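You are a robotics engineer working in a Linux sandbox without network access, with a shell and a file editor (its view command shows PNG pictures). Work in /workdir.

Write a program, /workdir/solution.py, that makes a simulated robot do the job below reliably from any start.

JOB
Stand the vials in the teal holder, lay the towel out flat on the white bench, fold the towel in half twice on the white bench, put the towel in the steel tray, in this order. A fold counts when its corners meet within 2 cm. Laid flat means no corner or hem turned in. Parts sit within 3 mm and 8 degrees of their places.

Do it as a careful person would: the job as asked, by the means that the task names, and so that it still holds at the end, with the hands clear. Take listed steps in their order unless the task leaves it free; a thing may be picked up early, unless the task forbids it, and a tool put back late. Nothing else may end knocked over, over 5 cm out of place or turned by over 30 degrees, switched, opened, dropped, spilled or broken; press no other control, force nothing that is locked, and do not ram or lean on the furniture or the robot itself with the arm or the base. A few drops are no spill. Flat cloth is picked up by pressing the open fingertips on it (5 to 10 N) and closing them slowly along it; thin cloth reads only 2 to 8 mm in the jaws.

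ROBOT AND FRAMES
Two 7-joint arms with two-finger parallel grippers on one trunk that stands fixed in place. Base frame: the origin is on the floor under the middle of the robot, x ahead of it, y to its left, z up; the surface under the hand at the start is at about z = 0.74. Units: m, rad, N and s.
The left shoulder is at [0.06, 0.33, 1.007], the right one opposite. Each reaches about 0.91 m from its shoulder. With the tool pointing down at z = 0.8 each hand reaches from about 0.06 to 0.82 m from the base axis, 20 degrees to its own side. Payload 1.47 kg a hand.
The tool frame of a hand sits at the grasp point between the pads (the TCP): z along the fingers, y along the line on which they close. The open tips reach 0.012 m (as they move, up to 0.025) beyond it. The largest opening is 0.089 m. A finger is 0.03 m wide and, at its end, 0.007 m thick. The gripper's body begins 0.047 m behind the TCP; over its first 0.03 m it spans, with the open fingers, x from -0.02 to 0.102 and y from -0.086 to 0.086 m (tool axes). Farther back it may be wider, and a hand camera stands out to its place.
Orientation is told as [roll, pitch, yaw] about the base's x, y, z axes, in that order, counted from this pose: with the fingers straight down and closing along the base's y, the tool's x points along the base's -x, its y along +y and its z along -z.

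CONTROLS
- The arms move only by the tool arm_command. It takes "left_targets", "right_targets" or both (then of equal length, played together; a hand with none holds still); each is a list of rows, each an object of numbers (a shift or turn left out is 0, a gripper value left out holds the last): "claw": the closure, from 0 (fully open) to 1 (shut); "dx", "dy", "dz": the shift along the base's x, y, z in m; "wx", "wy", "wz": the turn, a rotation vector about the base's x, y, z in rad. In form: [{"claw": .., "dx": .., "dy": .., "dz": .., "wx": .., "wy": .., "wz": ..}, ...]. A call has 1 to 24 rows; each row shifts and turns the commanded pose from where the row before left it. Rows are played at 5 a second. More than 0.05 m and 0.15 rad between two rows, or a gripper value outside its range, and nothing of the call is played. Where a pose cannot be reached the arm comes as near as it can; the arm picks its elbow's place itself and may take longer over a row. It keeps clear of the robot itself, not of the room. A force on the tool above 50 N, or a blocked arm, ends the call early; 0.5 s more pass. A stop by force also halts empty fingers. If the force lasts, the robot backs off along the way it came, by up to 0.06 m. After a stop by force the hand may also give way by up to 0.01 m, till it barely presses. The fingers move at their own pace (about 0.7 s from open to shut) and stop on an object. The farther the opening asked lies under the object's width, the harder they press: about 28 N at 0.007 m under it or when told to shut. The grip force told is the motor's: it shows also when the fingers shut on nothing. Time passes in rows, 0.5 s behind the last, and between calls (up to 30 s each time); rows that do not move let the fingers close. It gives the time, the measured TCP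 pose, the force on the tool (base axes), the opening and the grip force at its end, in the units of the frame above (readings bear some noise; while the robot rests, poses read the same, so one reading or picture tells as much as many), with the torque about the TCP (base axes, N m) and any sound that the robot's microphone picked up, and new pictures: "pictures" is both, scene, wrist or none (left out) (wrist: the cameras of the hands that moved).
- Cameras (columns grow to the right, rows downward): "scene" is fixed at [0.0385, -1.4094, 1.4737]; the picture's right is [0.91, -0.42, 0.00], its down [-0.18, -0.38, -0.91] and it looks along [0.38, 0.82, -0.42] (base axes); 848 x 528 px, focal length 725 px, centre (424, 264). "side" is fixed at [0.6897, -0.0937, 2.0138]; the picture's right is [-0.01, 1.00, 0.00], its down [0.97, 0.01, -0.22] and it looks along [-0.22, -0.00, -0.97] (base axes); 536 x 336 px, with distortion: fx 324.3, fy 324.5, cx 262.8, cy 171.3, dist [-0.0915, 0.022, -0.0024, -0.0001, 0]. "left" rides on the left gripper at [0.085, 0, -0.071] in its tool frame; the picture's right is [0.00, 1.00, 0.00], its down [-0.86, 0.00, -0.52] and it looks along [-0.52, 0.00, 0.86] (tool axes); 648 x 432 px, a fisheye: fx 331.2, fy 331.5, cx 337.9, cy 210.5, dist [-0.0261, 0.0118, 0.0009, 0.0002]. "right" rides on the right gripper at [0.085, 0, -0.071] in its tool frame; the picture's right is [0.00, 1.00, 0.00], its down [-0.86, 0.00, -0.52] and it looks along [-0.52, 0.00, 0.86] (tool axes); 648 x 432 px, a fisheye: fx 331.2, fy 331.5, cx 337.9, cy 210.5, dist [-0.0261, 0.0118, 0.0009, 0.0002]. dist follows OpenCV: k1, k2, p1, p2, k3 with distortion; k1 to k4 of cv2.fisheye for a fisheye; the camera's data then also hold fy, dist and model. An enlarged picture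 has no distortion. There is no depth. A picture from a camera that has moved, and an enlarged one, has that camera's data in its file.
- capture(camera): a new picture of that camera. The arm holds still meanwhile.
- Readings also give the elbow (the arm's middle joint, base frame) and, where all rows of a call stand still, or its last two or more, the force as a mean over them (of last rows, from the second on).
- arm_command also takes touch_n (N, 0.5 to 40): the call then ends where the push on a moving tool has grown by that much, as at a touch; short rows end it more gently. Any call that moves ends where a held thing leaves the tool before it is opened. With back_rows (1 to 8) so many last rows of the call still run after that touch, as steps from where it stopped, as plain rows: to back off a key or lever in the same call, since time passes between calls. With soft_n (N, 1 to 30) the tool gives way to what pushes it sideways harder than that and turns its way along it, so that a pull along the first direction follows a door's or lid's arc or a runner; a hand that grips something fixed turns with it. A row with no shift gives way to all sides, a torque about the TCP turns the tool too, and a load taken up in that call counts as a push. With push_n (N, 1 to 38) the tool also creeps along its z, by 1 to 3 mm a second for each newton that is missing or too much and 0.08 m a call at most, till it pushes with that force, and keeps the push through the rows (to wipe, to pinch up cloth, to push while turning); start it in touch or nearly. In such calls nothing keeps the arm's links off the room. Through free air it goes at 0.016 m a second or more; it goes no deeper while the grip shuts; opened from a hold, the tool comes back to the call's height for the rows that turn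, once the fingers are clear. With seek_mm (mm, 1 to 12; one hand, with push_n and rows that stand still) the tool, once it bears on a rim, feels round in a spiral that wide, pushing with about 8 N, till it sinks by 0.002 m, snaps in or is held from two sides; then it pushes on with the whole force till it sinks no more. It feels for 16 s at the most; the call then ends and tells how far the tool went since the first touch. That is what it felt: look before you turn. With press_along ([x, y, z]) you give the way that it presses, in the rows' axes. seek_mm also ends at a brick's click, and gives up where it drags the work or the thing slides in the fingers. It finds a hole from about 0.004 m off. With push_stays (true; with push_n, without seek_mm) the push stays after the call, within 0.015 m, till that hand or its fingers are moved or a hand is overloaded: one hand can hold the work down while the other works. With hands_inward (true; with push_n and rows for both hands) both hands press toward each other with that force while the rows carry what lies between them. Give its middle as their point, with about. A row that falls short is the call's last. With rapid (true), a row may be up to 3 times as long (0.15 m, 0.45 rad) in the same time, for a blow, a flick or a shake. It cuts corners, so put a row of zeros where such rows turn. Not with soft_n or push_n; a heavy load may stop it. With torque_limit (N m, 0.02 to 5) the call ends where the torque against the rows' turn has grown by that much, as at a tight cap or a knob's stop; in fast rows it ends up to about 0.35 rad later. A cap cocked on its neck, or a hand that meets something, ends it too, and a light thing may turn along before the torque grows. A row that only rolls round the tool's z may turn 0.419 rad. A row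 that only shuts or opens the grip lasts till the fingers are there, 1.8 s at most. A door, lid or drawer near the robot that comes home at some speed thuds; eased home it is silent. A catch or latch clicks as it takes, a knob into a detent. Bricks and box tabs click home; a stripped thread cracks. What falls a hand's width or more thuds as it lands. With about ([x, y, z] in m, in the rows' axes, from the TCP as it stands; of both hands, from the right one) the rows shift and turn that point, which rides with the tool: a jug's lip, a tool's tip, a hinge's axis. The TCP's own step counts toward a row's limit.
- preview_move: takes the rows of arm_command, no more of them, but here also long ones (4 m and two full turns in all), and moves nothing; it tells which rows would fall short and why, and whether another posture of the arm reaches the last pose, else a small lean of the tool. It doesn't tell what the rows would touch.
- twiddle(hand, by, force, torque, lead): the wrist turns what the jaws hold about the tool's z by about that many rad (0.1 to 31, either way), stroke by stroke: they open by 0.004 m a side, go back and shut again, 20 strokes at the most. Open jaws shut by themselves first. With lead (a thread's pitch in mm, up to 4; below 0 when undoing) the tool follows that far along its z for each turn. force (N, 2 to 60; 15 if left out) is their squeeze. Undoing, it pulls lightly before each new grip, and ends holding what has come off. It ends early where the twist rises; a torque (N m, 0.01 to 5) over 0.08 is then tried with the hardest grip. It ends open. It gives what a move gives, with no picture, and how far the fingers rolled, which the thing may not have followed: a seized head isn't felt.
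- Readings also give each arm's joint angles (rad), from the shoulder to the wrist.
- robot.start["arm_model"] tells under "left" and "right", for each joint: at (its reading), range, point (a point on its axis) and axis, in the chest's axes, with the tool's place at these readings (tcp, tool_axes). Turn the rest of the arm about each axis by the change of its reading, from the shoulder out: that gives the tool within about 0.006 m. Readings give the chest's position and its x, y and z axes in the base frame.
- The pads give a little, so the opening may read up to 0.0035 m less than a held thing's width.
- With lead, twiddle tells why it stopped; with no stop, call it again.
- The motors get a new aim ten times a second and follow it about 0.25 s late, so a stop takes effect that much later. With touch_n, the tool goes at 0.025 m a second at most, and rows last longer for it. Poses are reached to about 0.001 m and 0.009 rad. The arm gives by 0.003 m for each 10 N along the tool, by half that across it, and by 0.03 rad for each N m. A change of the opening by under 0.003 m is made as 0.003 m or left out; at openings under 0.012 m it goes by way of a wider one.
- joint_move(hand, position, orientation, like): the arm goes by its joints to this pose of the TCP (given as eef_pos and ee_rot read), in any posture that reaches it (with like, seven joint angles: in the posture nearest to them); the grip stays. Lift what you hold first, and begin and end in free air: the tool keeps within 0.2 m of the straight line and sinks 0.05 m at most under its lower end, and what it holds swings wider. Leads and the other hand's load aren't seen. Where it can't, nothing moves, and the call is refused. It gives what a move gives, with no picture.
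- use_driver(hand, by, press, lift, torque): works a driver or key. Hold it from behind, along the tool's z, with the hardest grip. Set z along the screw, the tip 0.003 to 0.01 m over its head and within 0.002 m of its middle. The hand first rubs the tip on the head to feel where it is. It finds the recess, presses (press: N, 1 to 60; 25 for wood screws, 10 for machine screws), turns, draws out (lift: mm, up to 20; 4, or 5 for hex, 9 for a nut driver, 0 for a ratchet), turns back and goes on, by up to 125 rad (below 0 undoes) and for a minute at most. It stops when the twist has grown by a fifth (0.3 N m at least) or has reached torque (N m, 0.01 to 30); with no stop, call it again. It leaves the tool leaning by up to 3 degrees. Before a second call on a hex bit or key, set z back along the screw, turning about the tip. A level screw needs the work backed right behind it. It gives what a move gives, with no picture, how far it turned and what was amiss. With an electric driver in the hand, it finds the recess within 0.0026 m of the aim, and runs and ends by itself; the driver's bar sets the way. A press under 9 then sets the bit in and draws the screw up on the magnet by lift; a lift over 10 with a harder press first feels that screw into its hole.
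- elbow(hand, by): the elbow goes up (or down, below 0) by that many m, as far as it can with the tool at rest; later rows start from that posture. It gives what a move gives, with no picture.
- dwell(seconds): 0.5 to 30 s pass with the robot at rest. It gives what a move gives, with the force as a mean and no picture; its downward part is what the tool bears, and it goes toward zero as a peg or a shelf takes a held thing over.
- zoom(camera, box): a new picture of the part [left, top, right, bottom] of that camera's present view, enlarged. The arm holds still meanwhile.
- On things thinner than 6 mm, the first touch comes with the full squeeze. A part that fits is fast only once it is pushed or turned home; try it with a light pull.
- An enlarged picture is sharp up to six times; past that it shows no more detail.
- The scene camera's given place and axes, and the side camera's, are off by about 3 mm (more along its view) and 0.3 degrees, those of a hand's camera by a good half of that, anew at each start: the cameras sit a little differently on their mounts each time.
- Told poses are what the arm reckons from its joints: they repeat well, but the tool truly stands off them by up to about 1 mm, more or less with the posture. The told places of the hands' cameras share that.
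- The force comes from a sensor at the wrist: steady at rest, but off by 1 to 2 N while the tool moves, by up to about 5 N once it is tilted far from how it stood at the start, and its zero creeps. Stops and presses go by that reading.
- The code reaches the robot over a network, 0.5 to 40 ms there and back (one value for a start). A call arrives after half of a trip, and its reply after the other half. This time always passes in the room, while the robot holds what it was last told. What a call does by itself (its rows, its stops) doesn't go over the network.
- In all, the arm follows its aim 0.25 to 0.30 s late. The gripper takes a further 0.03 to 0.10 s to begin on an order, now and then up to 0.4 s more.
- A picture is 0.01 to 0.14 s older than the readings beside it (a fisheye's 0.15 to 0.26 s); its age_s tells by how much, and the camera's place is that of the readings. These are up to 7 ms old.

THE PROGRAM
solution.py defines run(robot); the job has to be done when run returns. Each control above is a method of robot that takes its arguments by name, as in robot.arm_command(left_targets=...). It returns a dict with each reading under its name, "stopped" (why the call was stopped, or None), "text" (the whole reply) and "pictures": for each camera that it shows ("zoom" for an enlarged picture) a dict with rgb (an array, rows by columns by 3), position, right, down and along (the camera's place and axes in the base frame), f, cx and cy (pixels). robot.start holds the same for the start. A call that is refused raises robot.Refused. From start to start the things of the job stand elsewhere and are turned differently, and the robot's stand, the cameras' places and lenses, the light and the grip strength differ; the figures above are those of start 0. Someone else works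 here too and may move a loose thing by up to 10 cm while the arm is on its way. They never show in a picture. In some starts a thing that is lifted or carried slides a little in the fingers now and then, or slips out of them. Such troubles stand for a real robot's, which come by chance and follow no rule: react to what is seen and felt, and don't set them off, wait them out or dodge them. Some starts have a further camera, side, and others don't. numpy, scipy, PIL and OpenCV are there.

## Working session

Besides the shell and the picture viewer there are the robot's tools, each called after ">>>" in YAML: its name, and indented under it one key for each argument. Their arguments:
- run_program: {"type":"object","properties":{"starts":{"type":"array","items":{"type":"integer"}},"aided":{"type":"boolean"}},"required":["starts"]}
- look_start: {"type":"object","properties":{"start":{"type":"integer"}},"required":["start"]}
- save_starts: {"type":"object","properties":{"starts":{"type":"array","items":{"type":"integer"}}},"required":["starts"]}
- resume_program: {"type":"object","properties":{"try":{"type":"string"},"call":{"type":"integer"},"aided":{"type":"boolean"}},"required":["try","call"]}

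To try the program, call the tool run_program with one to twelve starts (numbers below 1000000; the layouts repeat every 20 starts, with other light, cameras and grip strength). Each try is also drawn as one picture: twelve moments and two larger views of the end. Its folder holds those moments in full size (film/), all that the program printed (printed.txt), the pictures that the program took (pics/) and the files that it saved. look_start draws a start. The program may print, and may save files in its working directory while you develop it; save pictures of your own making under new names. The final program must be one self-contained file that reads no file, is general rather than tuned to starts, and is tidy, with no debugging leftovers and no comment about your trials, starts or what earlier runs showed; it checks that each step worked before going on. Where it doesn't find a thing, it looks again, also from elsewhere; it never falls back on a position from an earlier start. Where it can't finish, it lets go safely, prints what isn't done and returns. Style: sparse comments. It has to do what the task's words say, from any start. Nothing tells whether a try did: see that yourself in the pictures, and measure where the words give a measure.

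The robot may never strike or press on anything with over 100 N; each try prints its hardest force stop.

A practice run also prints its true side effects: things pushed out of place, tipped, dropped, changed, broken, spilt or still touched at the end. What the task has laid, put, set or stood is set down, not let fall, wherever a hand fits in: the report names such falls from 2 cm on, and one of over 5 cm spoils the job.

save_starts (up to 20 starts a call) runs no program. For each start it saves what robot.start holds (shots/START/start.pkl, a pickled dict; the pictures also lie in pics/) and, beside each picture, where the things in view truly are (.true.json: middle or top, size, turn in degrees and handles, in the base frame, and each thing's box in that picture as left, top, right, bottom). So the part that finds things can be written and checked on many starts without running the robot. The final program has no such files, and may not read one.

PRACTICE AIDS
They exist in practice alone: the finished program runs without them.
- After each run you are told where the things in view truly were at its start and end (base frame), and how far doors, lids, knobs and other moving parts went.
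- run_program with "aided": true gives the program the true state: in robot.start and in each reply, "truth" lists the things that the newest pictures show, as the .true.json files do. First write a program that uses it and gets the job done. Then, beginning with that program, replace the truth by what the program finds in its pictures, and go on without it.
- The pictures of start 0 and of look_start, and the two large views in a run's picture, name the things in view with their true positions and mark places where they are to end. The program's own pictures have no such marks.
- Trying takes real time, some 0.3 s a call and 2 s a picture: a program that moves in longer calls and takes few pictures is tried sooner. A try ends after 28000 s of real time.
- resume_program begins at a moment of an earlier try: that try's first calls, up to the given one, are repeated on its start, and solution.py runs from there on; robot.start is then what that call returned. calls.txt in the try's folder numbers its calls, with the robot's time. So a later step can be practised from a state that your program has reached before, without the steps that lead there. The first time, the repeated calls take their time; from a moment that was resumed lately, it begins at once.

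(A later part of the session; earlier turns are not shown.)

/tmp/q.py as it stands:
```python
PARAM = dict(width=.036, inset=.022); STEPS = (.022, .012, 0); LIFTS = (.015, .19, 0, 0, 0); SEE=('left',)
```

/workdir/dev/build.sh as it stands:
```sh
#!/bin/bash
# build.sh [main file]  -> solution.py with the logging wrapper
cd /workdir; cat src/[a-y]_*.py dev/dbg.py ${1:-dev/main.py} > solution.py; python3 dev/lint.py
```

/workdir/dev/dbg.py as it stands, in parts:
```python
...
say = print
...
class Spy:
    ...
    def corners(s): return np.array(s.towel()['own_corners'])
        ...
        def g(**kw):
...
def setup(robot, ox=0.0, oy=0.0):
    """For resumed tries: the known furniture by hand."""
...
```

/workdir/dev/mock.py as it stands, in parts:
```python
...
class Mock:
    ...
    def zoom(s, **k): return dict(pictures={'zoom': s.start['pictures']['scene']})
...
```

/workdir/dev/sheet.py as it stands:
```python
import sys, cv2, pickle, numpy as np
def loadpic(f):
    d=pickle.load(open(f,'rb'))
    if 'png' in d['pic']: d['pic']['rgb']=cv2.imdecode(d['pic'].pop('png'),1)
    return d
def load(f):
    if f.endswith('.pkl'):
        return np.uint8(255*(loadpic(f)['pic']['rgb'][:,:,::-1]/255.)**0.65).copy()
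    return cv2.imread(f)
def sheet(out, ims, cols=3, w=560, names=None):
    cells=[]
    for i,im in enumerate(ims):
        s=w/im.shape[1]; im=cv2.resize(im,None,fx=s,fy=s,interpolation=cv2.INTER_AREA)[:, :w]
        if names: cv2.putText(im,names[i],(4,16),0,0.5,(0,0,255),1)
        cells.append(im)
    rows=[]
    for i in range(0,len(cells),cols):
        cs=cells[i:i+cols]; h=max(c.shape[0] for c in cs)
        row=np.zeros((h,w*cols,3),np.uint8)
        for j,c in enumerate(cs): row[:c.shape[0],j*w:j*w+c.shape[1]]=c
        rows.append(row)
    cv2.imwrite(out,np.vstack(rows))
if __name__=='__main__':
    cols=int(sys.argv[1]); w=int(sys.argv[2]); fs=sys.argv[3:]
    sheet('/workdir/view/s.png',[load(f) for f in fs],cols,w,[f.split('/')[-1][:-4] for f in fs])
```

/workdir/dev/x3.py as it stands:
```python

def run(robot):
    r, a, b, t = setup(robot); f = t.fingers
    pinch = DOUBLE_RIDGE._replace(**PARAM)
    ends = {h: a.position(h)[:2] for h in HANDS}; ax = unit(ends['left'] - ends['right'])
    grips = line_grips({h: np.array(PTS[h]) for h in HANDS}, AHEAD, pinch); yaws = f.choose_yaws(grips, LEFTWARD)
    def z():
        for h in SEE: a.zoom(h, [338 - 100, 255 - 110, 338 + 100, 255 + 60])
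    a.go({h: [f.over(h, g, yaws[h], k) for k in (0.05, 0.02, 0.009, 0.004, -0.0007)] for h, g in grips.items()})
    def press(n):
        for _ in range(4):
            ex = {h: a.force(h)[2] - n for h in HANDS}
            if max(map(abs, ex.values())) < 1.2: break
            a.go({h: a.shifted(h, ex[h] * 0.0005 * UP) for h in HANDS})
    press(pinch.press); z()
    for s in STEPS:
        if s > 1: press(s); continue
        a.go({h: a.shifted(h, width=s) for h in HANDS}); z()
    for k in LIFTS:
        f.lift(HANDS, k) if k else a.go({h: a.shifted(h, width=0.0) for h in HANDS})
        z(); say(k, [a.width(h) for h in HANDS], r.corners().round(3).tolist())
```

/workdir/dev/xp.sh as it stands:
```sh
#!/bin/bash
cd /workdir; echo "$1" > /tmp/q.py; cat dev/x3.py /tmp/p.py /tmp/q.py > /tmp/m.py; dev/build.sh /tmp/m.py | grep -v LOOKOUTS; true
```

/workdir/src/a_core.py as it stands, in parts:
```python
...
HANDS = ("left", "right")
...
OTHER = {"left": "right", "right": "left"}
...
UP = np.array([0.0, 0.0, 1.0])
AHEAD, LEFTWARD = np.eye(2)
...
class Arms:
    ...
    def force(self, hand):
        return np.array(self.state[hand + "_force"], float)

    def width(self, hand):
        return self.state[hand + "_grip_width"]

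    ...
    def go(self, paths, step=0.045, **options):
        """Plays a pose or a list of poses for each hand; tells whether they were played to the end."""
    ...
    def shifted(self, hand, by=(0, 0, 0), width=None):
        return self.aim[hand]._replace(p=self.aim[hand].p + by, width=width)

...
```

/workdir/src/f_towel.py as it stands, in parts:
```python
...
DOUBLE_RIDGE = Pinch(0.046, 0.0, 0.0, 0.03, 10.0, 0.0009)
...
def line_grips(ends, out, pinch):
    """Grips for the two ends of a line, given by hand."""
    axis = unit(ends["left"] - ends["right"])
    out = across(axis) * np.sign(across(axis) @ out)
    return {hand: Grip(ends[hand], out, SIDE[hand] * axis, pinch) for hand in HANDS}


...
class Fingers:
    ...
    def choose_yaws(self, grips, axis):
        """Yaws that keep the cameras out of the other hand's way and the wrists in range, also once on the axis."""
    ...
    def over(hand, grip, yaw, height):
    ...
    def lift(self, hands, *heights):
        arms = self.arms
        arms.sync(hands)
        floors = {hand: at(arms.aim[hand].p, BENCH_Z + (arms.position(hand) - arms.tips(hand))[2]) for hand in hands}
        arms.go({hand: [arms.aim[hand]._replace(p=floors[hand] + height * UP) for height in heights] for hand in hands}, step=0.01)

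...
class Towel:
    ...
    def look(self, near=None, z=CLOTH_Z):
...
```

```bash
cd /workdir && grep zoom runs/030_start228/log.txt | sed 's/{.*}//' | cut -c1-200; cat runs/031_start228/printed.txt runs/032_start228/printed.txt runs/035_start228/printed.txt;  grep zoom runs/033_start228/log.txt | sed 's/{.*}//' | cut -c1-200; cat dev/pinch2.py; python3 dev/pinch2.py runs/028_* runs/027_* runs/029_* runs/037_*
```

```text
4 zoom 2s  [[0.679,0.09,0.75],[0.326,0.09,0.746],[0.322,0.089,0.741],[0.677,0.09,0.745]] open 0.51 top 0.75
6 zoom 2s  [[0.673,0.09,0.75],[0.337,0.09,0.746],[0.333,0.089,0.741],[0.671,0.09,0.745]] open 0.49 top 0.757
8 zoom 2s  [[0.666,0.09,0.75],[0.345,0.092,0.746],[0.341,0.091,0.741],[0.664,0.09,0.744]] open 0.46 top 0.759
10 zoom 2s  [[0.665,0.09,0.75],[0.346,0.092,0.746],[0.342,0.091,0.741],[0.663,0.09,0.744]] open 0.46 top 0.759
12 zoom 2s  [[0.665,0.09,0.75],[0.346,0.092,0.746],[0.342,0.091,0.741],[0.663,0.09,0.744]] open 0.46 top 0.759
14 zoom 2s  [[0.663,0.089,0.75],[0.342,0.092,0.746],[0.338,0.091,0.741],[0.662,0.089,0.744]] open 0.46 top 0.759
16 zoom 2s  [[0.66,0.089,0.751],[0.342,0.092,0.746],[0.338,0.091,0.741],[0.66,0.089,0.745]] open 0.45 top 0.774
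18 zoom 2s  [[0.655,0.089,0.751],[0.347,0.091,0.746],[0.342,0.09,0.741],[0.654,0.089,0.745]] open 0.45 top 0.789
20 zoom 3s  [[0.521,0.089,0.77],[0.477,0.088,0.768],[0.465,0.007,0.741],[0.515,0.034,0.741]] open 0.09 top 0.944
0.01 [0.0032, 0.0055] [[0.662, 0.09, 0.75], [0.342, 0.092, 0.746], [0.338, 0.091, 0.741], [0.66, 0.09, 0.745]]
0.035 [0.0032, 0.0055] [[0.655, 0.09, 0.751], [0.346, 0.089, 0.746], [0.342, 0.088, 0.741], [0.655, 0.089, 0.745]]
0.19 [0.0032, 0.0055] [[0.514, 0.088, 0.769], [0.475, 0.084, 0.766], [0.472, 0.025, 0.741], [0.527, 0.028, 0.741]]
0.035 [0.0032, 0.0043] [[0.656, 0.091, 0.751], [0.346, 0.092, 0.746], [0.342, 0.091, 0.741], [0.656, 0.091, 0.746]]
0.13 [0.0032, 0.0043] [[0.577, 0.093, 0.748], [0.426, 0.091, 0.743], [0.423, 0.09, 0.741], [0.575, 0.092, 0.741]]
0.015 [0.0029, 0.0043] [[0.659, 0.093, 0.75], [0.342, 0.092, 0.746], [0.339, 0.091, 0.741], [0.659, 0.093, 0.744]]
0.19 [0.0029, 0.0043] [[0.515, 0.094, 0.773], [0.477, 0.09, 0.77], [0.48, 0.089, 0.765], [0.506, 0.09, 0.766]]
0 [0.0029, 0.0043] [[0.521, 0.094, 0.773], [0.472, 0.089, 0.771], [0.476, 0.088, 0.766], [0.511, 0.089, 0.766]]
0 [0.0029, 0.0043] [[0.521, 0.094, 0.773], [0.471, 0.089, 0.771], [0.474, 0.087, 0.766], [0.512, 0.089, 0.766]]
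0 [0.0029, 0.0043] [[0.521, 0.094, 0.773], [0.474, 0.089, 0.771], [0.477, 0.088, 0.765], [0.512, 0.089, 0.766]]
3 zoom 3s  [[0.679,0.09,0.75],[0.326,0.089,0.746],[0.322,0.088,0.741],[0.677,0.09,0.745]] open 0.51 top 0.75
5 zoom 2s  [[0.674,0.091,0.751],[0.336,0.088,0.746],[0.332,0.087,0.741],[0.671,0.09,0.745]] open 0.48 top 0.761
7 zoom 2s  [[0.664,0.091,0.751],[0.347,0.09,0.746],[0.343,0.089,0.741],[0.662,0.091,0.745]] open 0.46 top 0.768
9 zoom 2s  [[0.657,0.091,0.749],[0.356,0.089,0.746],[0.346,0.086,0.741],[0.658,0.089,0.743]] open 0.43 top 0.77
11 zoom 2s  [[0.655,0.088,0.75],[0.361,0.089,0.746],[0.346,0.084,0.741],[0.657,0.086,0.744]] open 0.43 top 0.771
13 zoom 2s  [[0.642,0.09,0.75],[0.356,0.085,0.746],[0.341,0.079,0.741],[0.644,0.088,0.744]] open 0.42 top 0.793
15 zoom 2s  [[0.555,0.093,0.746],[0.455,0.085,0.742],[0.442,0.08,0.741],[0.552,0.09,0.741]] open 0.18 top 0.897
# first pinch of each fold_again: aim against the true middle of each layer, widths closed -> lifted
import sys, re, numpy as np
for d in sys.argv[1:]:
    L = open(d + '/log.txt').read().split('\n'); c = None; held = None; stage = ''
    for i, l in enumerate(L):
        if '# ==' in l: stage = l.split()[-1]
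        if 'TRUE' in l:
            c = np.array(eval(re.search(r'\[\[.*?\]\]', l)[0])) * 1000
            if stage == 'spread' and c[:, 2].max() > 1000: held = c[:, 2] > np.sort(c[:, 2])[1]
        if '# cloth' in l: q = np.array(eval(l.split('quad ')[1])) * 1000
        if '== fold_again' not in l: continue
        pts = {}; ws = []
        for m in L[i + 1:]:
            t = re.search(r'take (\w+) \[.*?\] \[(.*?)\] -?\d', m)
            if t: pts[t[1]] = np.array(t[2].split(), float) * 1000
            w = re.findall(r' w(0\.\d+)', m)
            if len(w) == 2: ws.append((np.array(w, float) * 1000).round(1))
            if '# widths' in m or '# ==' in m: break
        if len(pts) < 2 or '# widths' not in m: continue
        k = 0 if c[:, 1].mean() > q[:, 1].mean() else 1; p = pts[('left', 'right')[k]]
        print(d.split('/')[-1].replace('_start', ':'), 'n' + L[i + 1].split()[0], 'LR'[k], 'aim-top %+.0f aim-bot %+.0f' % (p[0] - c[held, 0].mean(), p[0] - c[~held, 0].mean()),
              'inset top %.0f bot %.0f' % tuple(abs(p[1] - c[s, 1].mean()) for s in (held, ~held)), 'open', [float(w[k]) for w in ws[-3:]], 'closed', [float(w[1 - k]) for w in ws[-2:]])
028:200 n89 L aim-top +1 aim-bot -3 inset top 5 bot 4 open [15.2, 4.7, 4.7] closed [5.5, 3.1]
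028:205 n80 L aim-top -5 aim-bot -2 inset top 7 bot 7 open [14.1, 4.7, 4.7] closed [4.7, 4.7]
028:207 n82 L aim-top +0 aim-bot +2 inset top 1 bot 4 open [14.5, 3.5, 2.7] closed [6.5, 2.7]
028:211 n106 R aim-top +2 aim-bot +2 inset top 0 bot 4 open [13.1, 4.5, 4.5] closed [3.8, 3.8]
028:219 n105 R aim-top -1 aim-bot -4 inset top 4 bot 5 open [15.6, 6.0, 5.7] closed [3.6, 3.6]
028:223 n106 R aim-top +1 aim-bot -1 inset top 1 bot 0 open [12.3, 4.8, 4.4] closed [5.3, 4.8]
028:228 n80 L aim-top -1 aim-bot +2 inset top 1 bot 2 open [12.8, 5.2, 2.3] closed [5.2, 4.9]
027:160 n183 R aim-top +2 aim-bot -2 inset top 6 bot 8 open [15.6, 7.7, 5.3] closed [4.8, 4.8]
027:161 n108 L aim-top -1 aim-bot +3 inset top 3 bot 2 open [14.4, 5.1, 2.6] closed [3.2, 2.6]
027:162 n177 L aim-top -9 aim-bot -2 inset top 4 bot 6 open [15.2, 11.6, 11.2] closed [8.8, 3.6]
027:164 n147 R aim-top +4 aim-bot -2 inset top 4 bot 3 open [16.1, 5.9, 4.7] closed [3.7, 3.7]
027:188 n147 R aim-top -1 aim-bot -4 inset top 8 bot 7 open [14.0, 3.1, 2.8] closed [4.5, 2.5]
029:240 n163 L aim-top -2 aim-bot +8 inset top 3 bot 14 open [52.6, 52.6, 16.0] closed [52.6, 16.0]
029:240 n297 L aim-top +2 aim-bot +3 inset top 3 bot 9 open [17.5, 10.1, 9.7] closed [9.4, 3.1]
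029:242 n78 L aim-top -8 aim-bot +9 inset top 6 bot 21 open [15.2, 10.9, 10.6] closed [3.3, 2.6]
029:244 n77 R aim-top +1 aim-bot +6 inset top 1 bot 1 open [14.0, 2.7, 2.7] closed [6.6, 2.0]
029:245 n73 L aim-top -10 aim-bot +8 inset top 3 bot 18 open [15.2, 11.2, 10.8] closed [8.5, 3.6]
029:245 n241 R aim-top +10 aim-bot +2 inset top 7 bot 4 open [14.8, 10.8, 10.8] closed [8.8, 3.6]
029:246 n76 L aim-top +1 aim-bot +6 inset top 4 bot 2 open [15.9, 8.7, 4.3] closed [6.4, 3.5]
029:247 n130 R aim-top +3 aim-bot +2 inset top 16 bot 9 open [16.0, 10.8, 10.8] closed [9.6, 9.2]
029:251 n78 R aim-top +9 aim-bot +0 inset top 4 bot 15 open [15.6, 8.5, 4.4] closed [5.1, 4.1]
029:255 n78 R aim-top +14 aim-bot -6 inset top 5 bot 22 open [15.4, 3.8, 3.8] closed [7.7, 3.2]
029:259 n78 L aim-top -3 aim-bot +8 inset top 4 bot 21 open [14.0, 5.9, 4.5] closed [4.5, 2.5]
029:263 n73 L aim-top -0 aim-bot +0 inset top 4 bot 8 open [15.7, 5.9, 5.9] closed [6.3, 3.5]
029:263 n224 L aim-top -5 aim-bot +1 inset top 3 bot 5 open [14.3, 5.3, 2.4] closed [3.5, 3.5]
029:268 n73 L aim-top -3 aim-bot -1 inset top 5 bot 7 open [14.4, 4.0, 3.6] closed [5.2, 4.8]
037:280 n109 L aim-top +1 aim-bot +2 inset top 2 bot 5 open [12.8, 3.2, 2.7] closed [2.4, 2.0]
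037:281 n193 L aim-top -3 aim-bot +1 inset top 3 bot 3 open [14.3, 5.9, 2.8] closed [3.1, 2.8]
037:282 n108 L aim-top -2 aim-bot -3 inset top 10 bot 10 open [15.2, 4.8, 4.8] closed [2.4, 2.4]
037:284 n109 R aim-top +4 aim-bot +6 inset top 2 bot 4 open [15.1, 6.7, 2.9] closed [4.3, 2.0]
037:286 n106 L aim-top -1 aim-bot -0 inset top 3 bot 5 open [14.4, 4.6, 3.4] closed [6.5, 3.0]
037:287 n110 L aim-top -1 aim-bot +0 inset top 1 bot 3 open [15.1, 7.6, 4.3] closed [6.7, 2.4]
037:291 n133 L aim-top -4 aim-bot -9 inset top 5 bot 5 open [15.6, 6.8, 3.0] closed [4.6, 3.4]
037:295 n119 R aim-top +8 aim-bot +6 inset top 3 bot 6 open [14.0, 6.4, 2.8] closed [4.8, 4.8]
037:299 n116 L aim-top -1 aim-bot -1 inset top 4 bot 7 open [13.2, 4.8, 4.8] closed [5.2, 4.4]
037:303 n109 L aim-top -2 aim-bot -0 inset top 6 bot 6 open [14.0, 5.1, 3.1] closed [3.9, 3.9]
```

```bash
cd /workdir && grep zoom runs/036_start228/log.txt | sed 's/{.*}//' | cut -c1-200; cat /tmp/p.py; dev/xp.sh "STEPS=(.034,.022,1.01,.012,0); LIFTS=(.015,.035); SEE=('left',)"
```

```text
4 zoom 2s  [[0.679,0.09,0.75],[0.326,0.089,0.746],[0.322,0.088,0.741],[0.677,0.09,0.745]] open 0.51 top 0.75
6 zoom 2s  [[0.675,0.088,0.75],[0.334,0.087,0.746],[0.329,0.085,0.741],[0.673,0.088,0.745]] open 0.48 top 0.756
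8 zoom 2s  [[0.67,0.087,0.751],[0.34,0.087,0.746],[0.332,0.084,0.741],[0.67,0.087,0.745]] open 0.48 top 0.759
10 zoom 2s  [[0.665,0.087,0.75],[0.342,0.085,0.746],[0.333,0.082,0.741],[0.669,0.085,0.743]] open 0.47 top 0.76
12 zoom 2s  [[0.662,0.087,0.752],[0.339,0.086,0.746],[0.329,0.082,0.741],[0.668,0.084,0.744]] open 0.47 top 0.764
14 zoom 2s  [[0.525,0.088,0.77],[0.487,0.083,0.767],[0.5,0.048,0.741],[0.573,-0.035,0.742]] open 0.11 top 0.945
16 zoom 2s  [[0.521,0.088,0.77],[0.49,0.083,0.767],[0.5,0.047,0.741],[0.573,-0.035,0.742]] open 0.11 top 0.945
18 zoom 2s  [[0.52,0.088,0.77],[0.491,0.083,0.767],[0.499,0.047,0.741],[0.573,-0.035,0.742]] open 0.11 top 0.945
20 zoom 2s  [[0.521,0.088,0.77],[0.491,0.083,0.767],[0.499,0.047,0.741],[0.573,-0.035,0.742]] open 0.11 top 0.945
PTS = dict(left=[0.5007, 0.0907], right=[0.4997, -0.0866]); SEE = ()
PARAM = {}; STEPS = (.0285, .0147, .003); LIFTS = (.01, .035, .19)
```

>>> resume_program:
  try: "028_start228"
  call: 82
  aided: true

```text
start 228: the program ran to its end; ended at 156 s after 18 calls; force stops 0; side effects: ac towel is still touched; picture: runs/038_start228/film.png
truly, at the start (base frame, m): spore vial middle [0.261, 0.24, 0.774], turned -90.0 degrees; spore vial middle [0.261, 0.195, 0.774], turned -90.0 degrees; spore vial middle [0.261, 0.15, 0.774], turned -90.0 degrees; towel middle [0.473, 0.19, 0.761], its own corners [[0.473, 0.168, 0.741], [0.423, 0.067, 0.75], [0.546, 0.221, 0.741], [0.496, 0.336, 0.741]], 24% lying open; white bench top [0.543, -0.105, 0.74], turned -90.0 degrees; tray top [0.427, -0.415, 0.744], turned -90.0 degrees; steel tray middle [0.409, -0.415, 0.76], turned -90.0 degrees
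truly, at the end (base frame, m): spore vial middle [0.261, 0.24, 0.774], turned -90.0 degrees; spore vial middle [0.261, 0.195, 0.774], turned -90.0 degrees; spore vial middle [0.261, 0.15, 0.774], turned -90.0 degrees; towel middle [0.5, 0.005, 0.748], its own corners [[0.655, 0.089, 0.751], [0.346, 0.09, 0.746], [0.339, 0.088, 0.741], [0.656, 0.089, 0.745]], 45% lying open; white bench top [0.543, -0.105, 0.74], turned -90.0 degrees; tray top [0.427, -0.415, 0.744], turned -90.0 degrees; steel tray middle [0.409, -0.415, 0.76], turned -90.0 degrees; measuring flask middle [0.809, 0.295, 0.845], turned -80.0 degrees
0.015 [0.0023, 0.0043] [[0.662, 0.09, 0.751], [0.34, 0.092, 0.746], [0.334, 0.09, 0.741], [0.663, 0.089, 0.745]]
0.035 [0.0023, 0.0043] [[0.655, 0.089, 0.751], [0.346, 0.09, 0.746], [0.339, 0.088, 0.741], [0.656, 0.089, 0.745]]
```

```bash
cd /workdir && sed 's/{.*}//' runs/038_start228/log.txt | cut -c1-200; python3 dev/sheet.py 4 480 $(ls runs/038_start228/p*zoom.pkl | head -20)
```

```text
1 arm_command 5s t=140.8 L n5 [0.5014,0.0606,0.766] r[-0.0,0.0,-1.58] F[-0.9,0.9,5.7] w0.0461 g0 j7 2.10 R n5 [0.5006,-0.0561,0.766] r[-0.0,0.0,1.57] F[-1.2,-0.9,7.2] w0.0464 g1 j7 2.47 
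2 arm_command 4s t=141.5 L n1 [0.5019,0.0602,0.7658] r[0.0,0.0,-1.58] F[-1.3,1.5,9.2] w0.0461 g1 j7 2.10 R n1 [0.5007,-0.056,0.7659] r[-0.0,0.0,1.56] F[-1.1,-1.4,10.0] w0.0464 g1 j7 2.47 
3 zoom 2s  [[0.679,0.09,0.75],[0.325,0.089,0.746],[0.321,0.088,0.741],[0.677,0.09,0.745]] open 0.51 top 0.75
4 arm_command 9s t=143.0 L n1 [0.5028,0.0594,0.767] r[0.0,0.0,-1.58] F[-1.1,-0.5,10.1] w0.0336 g2 j7 2.10 R n1 [0.5017,-0.0548,0.7671] r[-0.0,-0.01,1.57] F[-0.6,-0.4,10.6] w0.0345 g2 j7 2.46 
5 zoom 2s  [[0.675,0.091,0.751],[0.333,0.089,0.746],[0.329,0.088,0.741],[0.673,0.091,0.745]] open 0.49 top 0.754
6 arm_command 9s t=144.3 L n1 [0.5028,0.0588,0.7673] r[0.0,0.0,-1.58] F[-1.4,0.1,12.0] w0.0223 g1 j7 2.10 R n1 [0.5024,-0.0546,0.7677] r[-0.01,-0.0,1.57] F[-0.3,-0.3,10.5] w0.0203 g1 j7 2.46 
7 zoom 2s  [[0.669,0.091,0.751],[0.339,0.089,0.746],[0.335,0.088,0.741],[0.668,0.091,0.745]] open 0.48 top 0.758
8 arm_command 6s t=145.1 L n1 [0.502,0.0596,0.7677] r[0.0,-0.0,-1.58] F[0.3,-0.9,3.7] w0.0220 g1 j7 2.10 R n1 [0.5011,-0.0558,0.7679] r[-0.0,-0.0,1.57] F[0.8,0.7,3.9] w0.0200 g0 j7 2.46 
9 arm_command 5s t=145.9 L n1 [0.5008,0.0607,0.768] r[-0.0,0.0,-1.58] F[0.3,-0.7,1.3] w0.0220 g0 j7 2.10 R n1 [0.5006,-0.0562,0.768] r[0.0,-0.0,1.57] F[1.0,0.7,3.3] w0.0200 g1 j7 2.46 
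10 arm_command 5s t=146.7 L n1 [0.5008,0.0607,0.7681] r[-0.0,0.0,-1.58] F[0.2,-0.6,1.0] w0.0220 g0 j7 2.10 R n1 [0.5003,-0.057,0.7683] r[0.0,0.0,1.57] F[0.1,0.4,1.2] w0.0200 g0 j7 2.45 
11 arm_command 12s t=148.4 L n1 [0.5009,0.0606,0.7677] r[-0.0,0.0,-1.58] F[0.2,-0.5,2.1] w0.0119 g1 j7 2.10 R n1 [0.5,-0.0573,0.7683] r[0.0,0.0,1.57] F[0.3,0.2,0.2] w0.0119 g0 j7 2.45 
12 zoom 2s  [[0.664,0.092,0.75],[0.342,0.094,0.746],[0.336,0.092,0.741],[0.664,0.091,0.745]] open 0.47 top 0.758
13 arm_command 48s t=154.0 L n1 [0.5008,0.0607,0.7678] r[-0.0,0.0,-1.58] F[0.1,-0.2,0.3] w0.0029 g6 j7 2.10 R n1 [0.4999,-0.0572,0.7683] r[0.0,0.0,1.57] F[-0.1,-0.2,0.5] w0.0043 g28 j7 2.45 
14 zoom 2s  [[0.663,0.09,0.751],[0.34,0.093,0.746],[0.335,0.091,0.741],[0.663,0.09,0.745]] open 0.47 top 0.76
15 arm_command 12s t=155.1 L n2 [0.5007,0.0609,0.7795] r[-0.0,0.0,-1.58] F[0.0,-0.1,0.0] w0.0023 g6 j7 2.10 R n2 [0.5003,-0.057,0.7794] r[0.0,0.0,1.57] F[0.6,0.0,-0.1] w0.0043 g28 j7 2.44 
16 zoom 3s  [[0.662,0.09,0.751],[0.34,0.092,0.746],[0.334,0.09,0.741],[0.663,0.089,0.745]] open 0.47 top 0.77
17 arm_command 18s t=156.4 L n3 [0.5004,0.0609,0.7988] r[-0.0,0.0,-1.58] F[-0.3,-0.3,-0.1] w0.0023 g6 j7 2.10 R n3 [0.5,-0.0573,0.8003] r[0.0,0.0,1.57] F[0.0,0.0,0.3] w0.0043 g28 j7 2.41 
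18 zoom 2s  [[0.655,0.089,0.751],[0.346,0.09,0.746],[0.339,0.088,0.741],[0.656,0.089,0.745]] open 0.45 top 0.789
```

View /workdir/view/s.png

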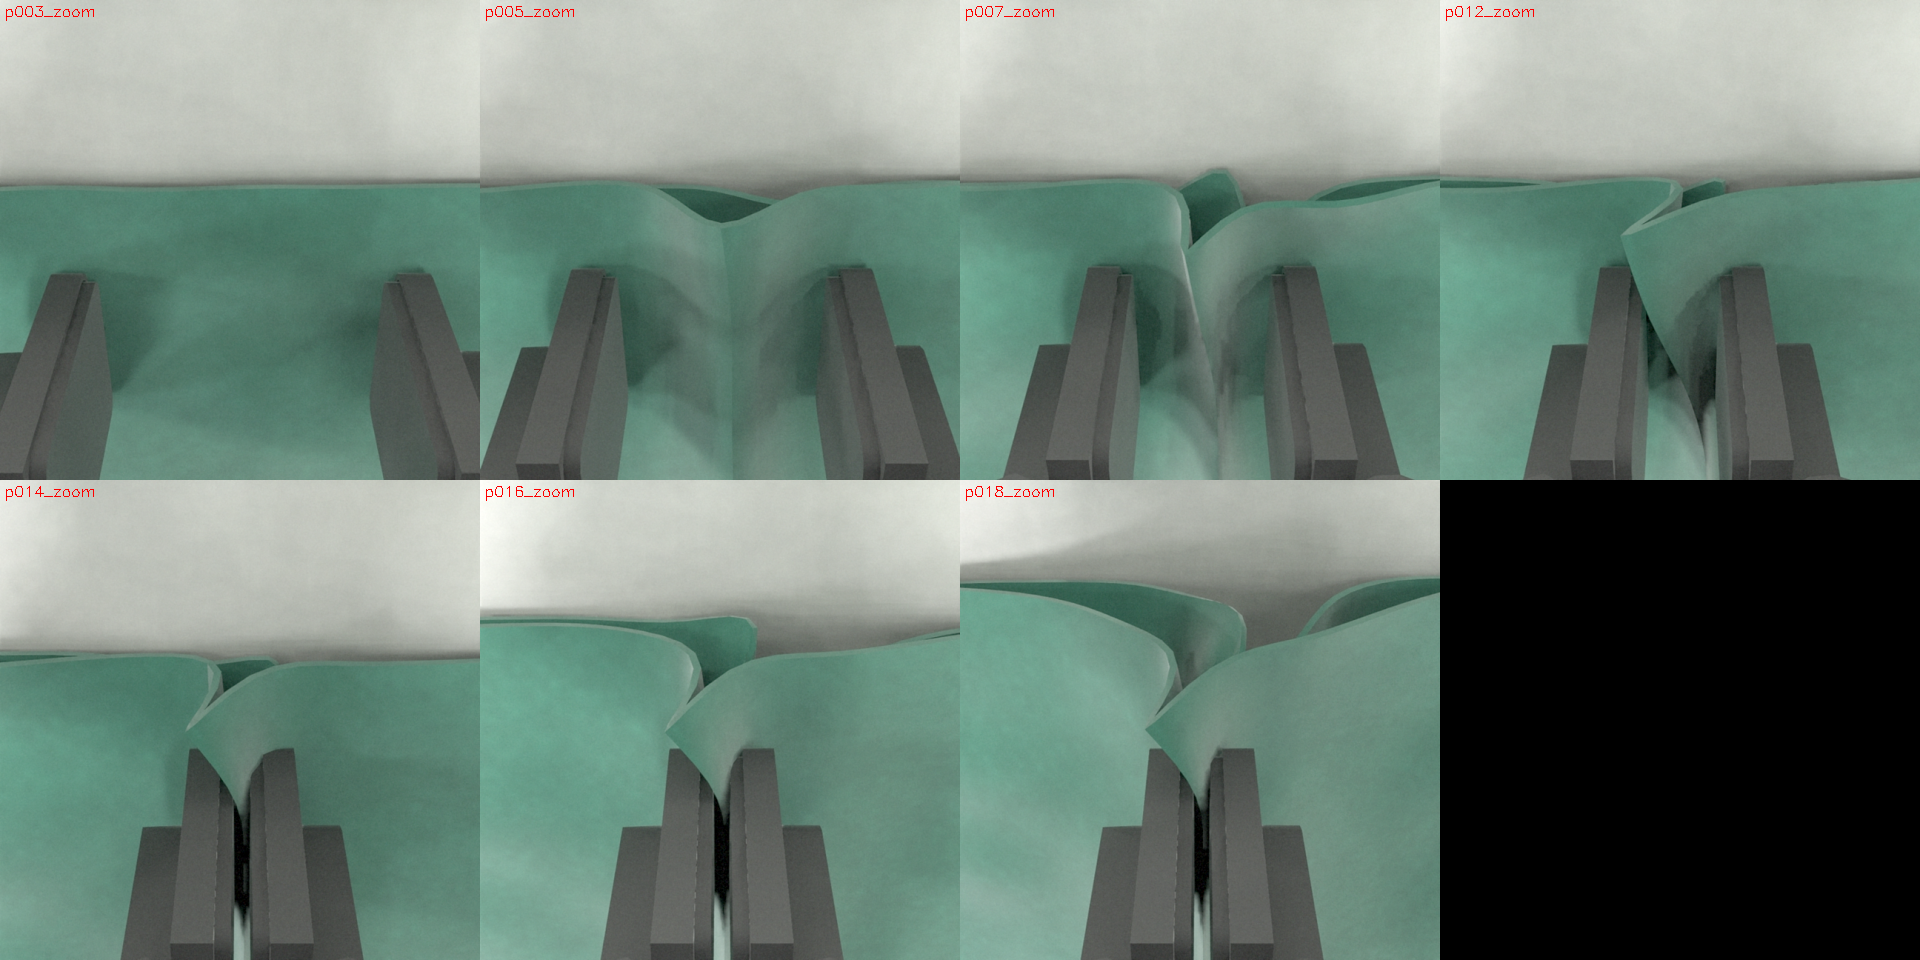

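```bash
cd /workdir
sed -i 's/^DOUBLE_RIDGE = .*/DOUBLE_RIDGE = Pinch(0.046, 0.0, 0.0, 0.016, 10.0, 0.0009)/' src/f_towel.py
cat > dev/x4.py <<'E'

def run(robot):
    r, a, b, t = setup(robot); f = t.fingers
    pinch = DOUBLE_RIDGE._replace(**PARAM)
    grips = line_grips({h: np.array(PTS[h]) for h in HANDS}, AHEAD, pinch); yaws = f.choose_yaws(grips, LEFTWARD)
    O = OPEN; C = OTHER[O]
    grips[C] = grips[C]._replace(pinch=pinch._replace(**CPARAM))
    def z(h): a.zoom(h, [338 - 100, 255 - 110, 338 + 100, 255 + 60])
    def press(h, n):
        for _ in range(4):
            ex = a.force(h)[2] - n
            if abs(ex) < 1.2: break
            a.go({h: a.shifted(h, ex * 0.0005 * UP)})
    a.go({h: [f.over(h, g, yaws[h], k) for k in (0.05, 0.03)] for h, g in grips.items()})
    for h in (C, O):
        a.go({h: [f.over(h, grips[h], yaws[h], k) for k in (0.02, 0.009, 0.004, -0.0007)]})
        press(h, grips[h].pinch.press); z(h)
        for s in STEPS:
            a.go({h: a.shifted(h, width=s * grips[h].pinch.width)})
            if h == O or s > 0.5: z(h)
        if h == C:
            a.look(O)
            if PRE: f.lift([C], PRE); a.look(O)
    for k in LIFTS:
        f.lift(HANDS, k); z(O); say(k, [a.width(h) for h in HANDS], r.corners().round(3).tolist())
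E
cat > /tmp/p.py <<'E'
PTS = dict(left=[0.5007, 0.0907], right=[0.4997, -0.0866]); OPEN = 'left'
PARAM = {}; CPARAM = {}; STEPS = (.62, .32, 0); LIFTS = (.035,); PRE = 0
E
sed -i 's/x3.py/x4.py/' dev/xp.sh; dev/xp.sh "PRE=.015"
```

```text
(no output)
```

>>> resume_program:
  try: "028_start228"
  call: 82
  aided: true

```text
start 228: the program ran to its end; ended at 160 s after 22 calls; force stops 0; side effects: ac towel is still touched; picture: runs/039_start228/film.png
truly, at the start (base frame, m): spore vial middle [0.261, 0.24, 0.774], turned -90.0 degrees; spore vial middle [0.261, 0.195, 0.774], turned -90.0 degrees; spore vial middle [0.261, 0.15, 0.774], turned -90.0 degrees; towel middle [0.473, 0.19, 0.761], its own corners [[0.473, 0.168, 0.741], [0.423, 0.067, 0.75], [0.546, 0.221, 0.741], [0.496, 0.336, 0.741]], 24% lying open; white bench top [0.543, -0.105, 0.74], turned -90.0 degrees; tray top [0.427, -0.415, 0.744], turned -90.0 degrees; steel tray middle [0.409, -0.415, 0.76], turned -90.0 degrees
truly, at the end (base frame, m): spore vial middle [0.261, 0.24, 0.774], turned -90.0 degrees; spore vial middle [0.261, 0.195, 0.774], turned -90.0 degrees; spore vial middle [0.261, 0.15, 0.774], turned -90.0 degrees; towel middle [0.503, 0.008, 0.749], its own corners [[0.657, 0.087, 0.751], [0.36, 0.098, 0.746], [0.35, 0.096, 0.741], [0.656, 0.088, 0.745]], 44% lying open; white bench top [0.543, -0.105, 0.74], turned -90.0 degrees; tray top [0.427, -0.415, 0.744], turned -90.0 degrees; steel tray middle [0.409, -0.415, 0.76], turned -90.0 degrees; measuring flask middle [0.809, 0.295, 0.845], turned -80.0 degrees
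0.035 [0.0049, 0.0035] [[0.657, 0.087, 0.751], [0.36, 0.098, 0.746], [0.35, 0.096, 0.741], [0.656, 0.088, 0.745]]
```

```bash
cd /workdir && d=$(ls -d runs/* | tail -1); sed 's/{.*}//' $d/log.txt | cut -c1-130; python3 dev/sheet.py 5 384 $(ls $d/p*.pkl | head -20)
```

```text
1 arm_command 1s t=140.2 L n2 [0.5011,0.0747,0.7942] r[-0.01,0.0,-1.58] F[0.0,-0.1,0.2] w0.0455 g0 j7 2.07 R n2 [0.4991,-0.0707,0.
2 arm_command 4s t=141.5 R n4 [0.5005,-0.0704,0.766] r[-0.0,-0.01,1.57] F[-1.1,-0.4,6.3] w0.0461 g1 j7 2.43 
3 arm_command 4s t=142.3 R n1 [0.5008,-0.0704,0.7658] r[-0.0,-0.01,1.57] F[-1.2,-1.1,9.9] w0.0464 g0 j7 2.43 
4 zoom 2s  [[0.679,0.09,0.75],[0.324,0.089,0.746],[0.32,0.088,0.741],[0.677,0.09,0.745]] open 0.51 top 0.75
5 arm_command 8s t=143.5 R n1 [0.5024,-0.0691,0.7674] r[-0.0,-0.01,1.57] F[-1.7,-0.5,13.0] w0.0267 g1 j7 2.43 
6 zoom 2s  [[0.679,0.086,0.75],[0.326,0.081,0.746],[0.322,0.08,0.741],[0.677,0.086,0.745]] open 0.5 top 0.755
7 arm_command 10s t=145.2 R n1 [0.5024,-0.069,0.7676] r[-0.01,-0.01,1.57] F[0.0,0.5,11.6] w0.0139 g3 j7 2.43 
8 arm_command 12s t=146.8 R n1 [0.5029,-0.0689,0.7671] r[-0.01,-0.01,1.57] F[0.0,0.9,11.3] w0.0035 g28 j7 2.43 
9 capture 3s  [[0.678,0.073,0.75],[0.328,0.071,0.746],[0.324,0.07,0.741],[0.676,0.074,0.745]] open 0.48 top 0.761
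10 arm_command 9s t=147.8 R n2 [0.5,-0.0712,0.7765] r[0.0,-0.01,1.57] F[0.0,0.0,0.4] w0.0035 g28 j7 2.41 
11 capture 2s  [[0.677,0.071,0.75],[0.327,0.072,0.746],[0.323,0.071,0.741],[0.676,0.072,0.745]] open 0.48 top 0.765
12 arm_command 12s t=149.2 L n4 [0.5016,0.0742,0.7662] r[-0.0,0.0,-1.58] F[-1.1,0.5,6.2] w0.0461 g1 j7 2.07 
13 arm_command 6s t=150.0 L n1 [0.5018,0.0743,0.766] r[-0.0,0.0,-1.58] F[-1.6,0.4,8.9] w0.0464 g1 j7 2.07 
14 zoom 3s  [[0.677,0.071,0.75],[0.327,0.073,0.746],[0.323,0.071,0.741],[0.676,0.072,0.745]] open 0.48 top 0.765
15 arm_command 10s t=151.3 L n1 [0.5031,0.073,0.7675] r[0.01,-0.0,-1.58] F[-1.2,0.5,11.5] w0.0281 g2 j7 2.07 
16 zoom 2s  [[0.672,0.076,0.751],[0.338,0.083,0.746],[0.333,0.082,0.741],[0.671,0.076,0.746]] open 0.47 top 0.765
17 arm_command 10s t=152.5 L n1 [0.5027,0.073,0.7677] r[0.0,-0.0,-1.58] F[-1.9,0.2,12.3] w0.0133 g3 j7 2.08 
18 zoom 2s  [[0.666,0.081,0.751],[0.346,0.091,0.746],[0.341,0.09,0.741],[0.665,0.082,0.745]] open 0.46 top 0.765
19 arm_command 38s t=158.2 L n1 [0.5033,0.0731,0.7675] r[0.0,0.0,-1.58] F[-0.6,-0.3,10.9] w0.0061 g9 j7 2.08 
20 zoom 3s  [[0.666,0.082,0.75],[0.356,0.097,0.746],[0.347,0.095,0.741],[0.665,0.083,0.744]] open 0.45 top 0.765
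21 arm_command 14s t=159.6 L n4 [0.5003,0.0749,0.7967] r[0.0,0.0,-1.57] F[0.2,-0.7,0.2] w0.0049 g28 j7 2.08 R n4 [0.4997,-0.0709,0
22 zoom 2s  [[0.657,0.087,0.751],[0.36,0.098,0.746],[0.35,0.096,0.741],[0.656,0.088,0.745]] open 0.44 top 0.788
```

View /workdir/view/s.png

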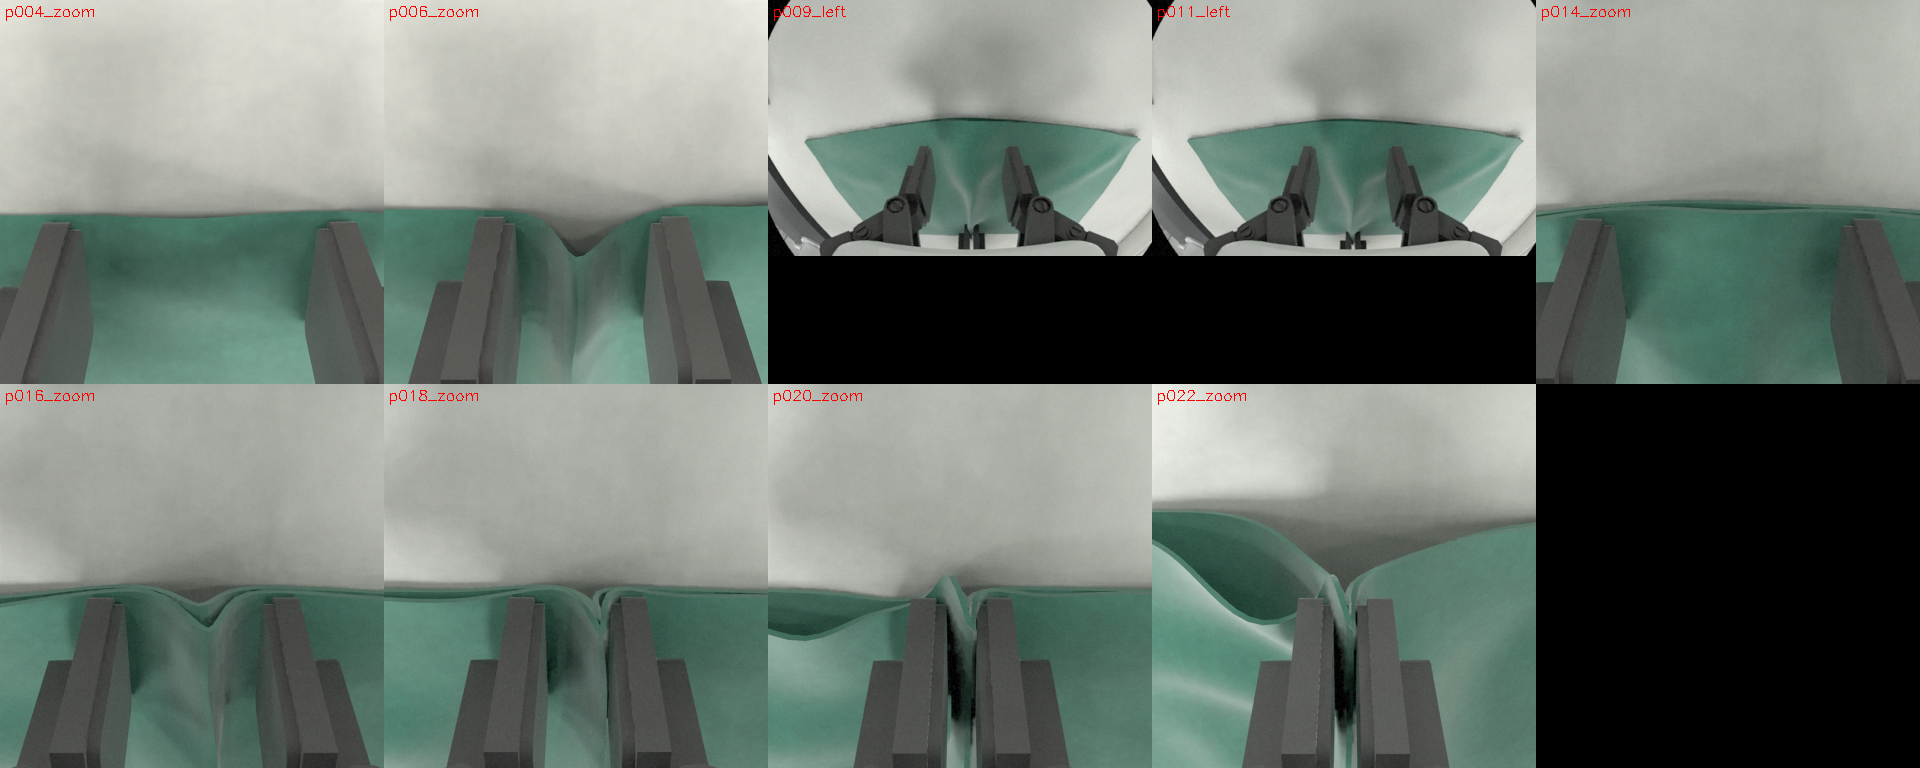

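```bash
cd /workdir && python3 dev/sheet.py 5 384 $(ls runs/036_start228/p*zoom.pkl | head -5) $(ls runs/033_start228/p*zoom.pkl | head -5)
```

```text
(no output)
```

View /workdir/view/s.png

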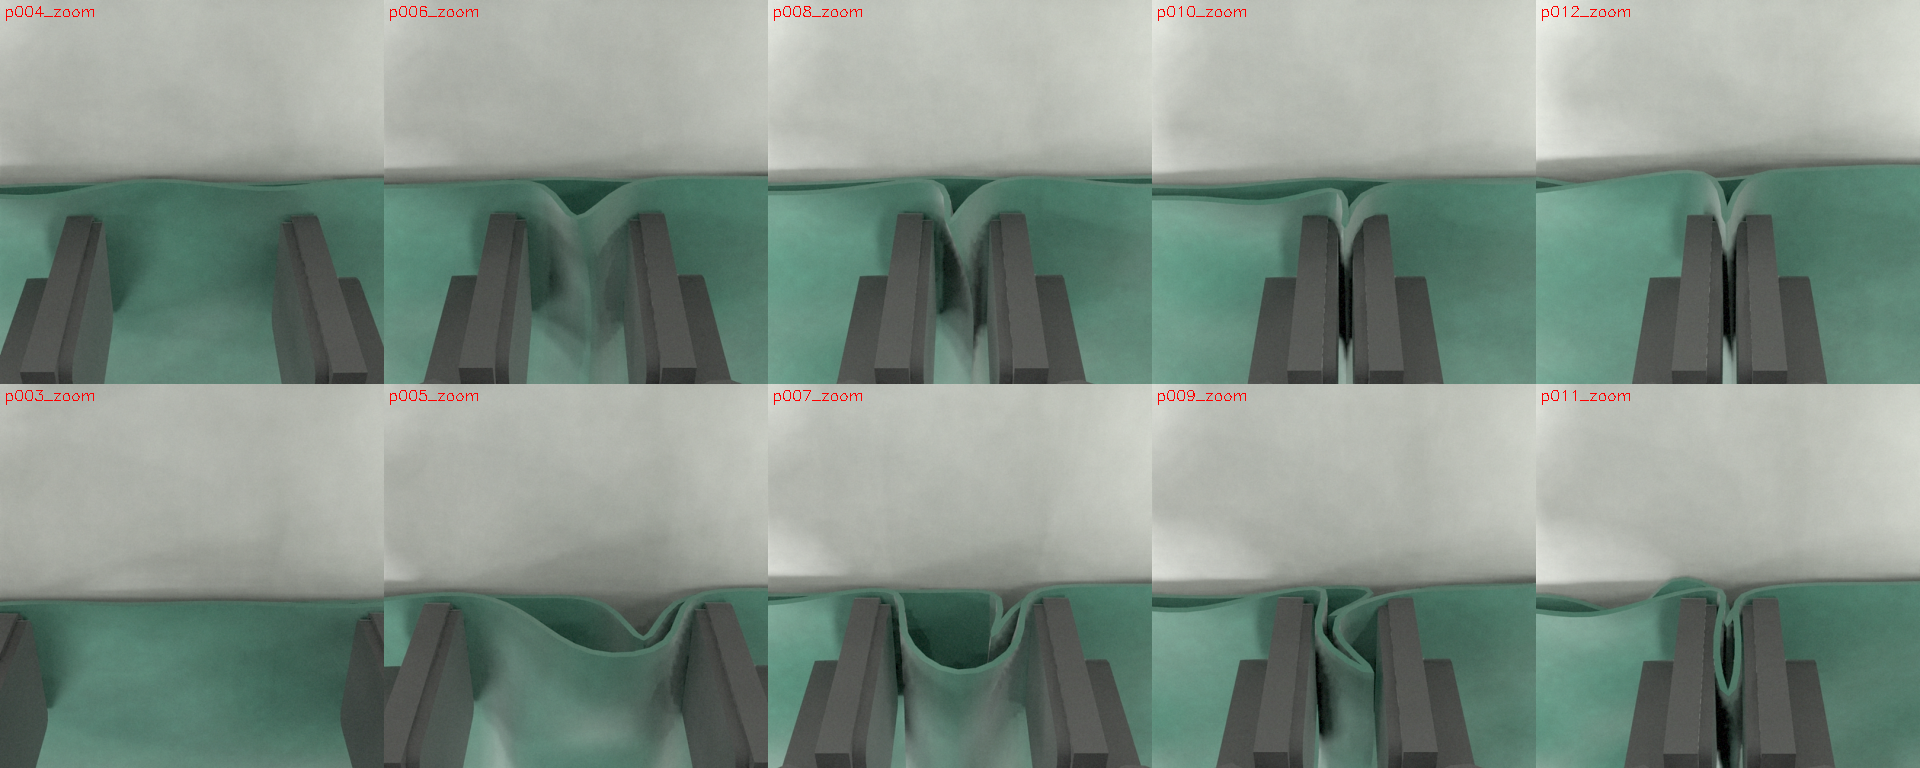

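```bash
cd /workdir && cat > dev/x4.py <<'E'

def run(robot):
    r, a, b, t = setup(robot); f = t.fingers
    pinch = DOUBLE_RIDGE._replace(**PARAM)
    grips = line_grips({h: np.array(PTS[h]) for h in HANDS}, AHEAD, pinch); yaws = f.choose_yaws(grips, LEFTWARD)
    O = OPEN; C = OTHER[O]
    grips[C] = grips[C]._replace(pinch=DOUBLE_RIDGE._replace(**CPARAM))
    def z(h=O): a.zoom(h, [338 - 100, 255 - 110, 338 + 100, 255 + 60])
    def press(ns):
        for _ in range(5):
            ex = {h: a.force(h)[2] - n for h, n in ns.items()}
            if max(map(abs, ex.values())) < 1.5: break
            a.go({h: a.shifted(h, ex[h] * 0.0005 * UP) for h in ns})
    def down(gs):
        a.go({h: [f.over(h, g, yaws[h], k) for k in (0.03, 0.02, 0.009, 0.004, -0.0007)] for h, g in gs.items()})
        press({h: g.pinch.press for h, g in gs.items()})
    def shut(**ws): a.go({h: a.shifted(h, width=ws[k]) for k, h in (('o', O), ('c', C)) if k in ws})
    exec(SCRIPT, dict(globals(), **locals()))
    for k in LIFTS:
        f.lift(HANDS, k); z(O); say(k, [a.width(h) for h in HANDS], r.corners().round(3).tolist())
E
cat > dev/xv.sh <<'E'
#!/bin/bash
cd /workdir; d=$(ls -d runs/* | tail -1); sed 's/{.*}//; s/ r\[[^]]*\]//g; s/ j7 [-0-9.]*//g; s/arm_command //' $d/log.txt | grep -E "${1:-zoom|capture}" | cut -c1-150; python3 dev/sheet.py 5 384 $(ls $d/p*.pkl | head -20)
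E
chmod +x dev/xv.sh; dev/xp.sh "PARAM=dict(width=.034,press=24); SCRIPT='down(grips); shut(o=.028,c=.04); z(); shut(o=.02,c=.03); z(); shut(o=.01,c=.02); z(); press({O:3,C:3}); shut(o=0,c=0); z()'"
```

```text
(no output)
```

>>> resume_program:
  try: "028_start228"
  call: 82
  aided: true

```text
start 228: the program ran to its end; ended at 151 s after 15 calls; force stops 0; side effects: ac towel is still touched; picture: runs/040_start228/film.png
truly, at the start (base frame, m): spore vial middle [0.261, 0.24, 0.774], turned -90.0 degrees; spore vial middle [0.261, 0.195, 0.774], turned -90.0 degrees; spore vial middle [0.261, 0.15, 0.774], turned -90.0 degrees; towel middle [0.473, 0.19, 0.761], its own corners [[0.473, 0.168, 0.741], [0.423, 0.067, 0.75], [0.546, 0.221, 0.741], [0.496, 0.336, 0.741]], 24% lying open; white bench top [0.543, -0.105, 0.74], turned -90.0 degrees; tray top [0.427, -0.415, 0.744], turned -90.0 degrees; steel tray middle [0.409, -0.415, 0.76], turned -90.0 degrees
truly, at the end (base frame, m): spore vial middle [0.261, 0.24, 0.774], turned -90.0 degrees; spore vial middle [0.261, 0.195, 0.774], turned -90.0 degrees; spore vial middle [0.261, 0.15, 0.774], turned -90.0 degrees; towel middle [0.5, 0.005, 0.748], its own corners [[0.655, 0.089, 0.752], [0.344, 0.089, 0.746], [0.34, 0.088, 0.741], [0.661, 0.086, 0.744]], 45% lying open; white bench top [0.543, -0.105, 0.74], turned -90.0 degrees; tray top [0.427, -0.415, 0.744], turned -90.0 degrees; steel tray middle [0.409, -0.415, 0.76], turned -90.0 degrees; measuring flask middle [0.809, 0.295, 0.845], turned -80.0 degrees
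0.035 [0.0023, 0.0041] [[0.655, 0.089, 0.752], [0.344, 0.089, 0.746], [0.34, 0.088, 0.741], [0.661, 0.086, 0.744]]
```

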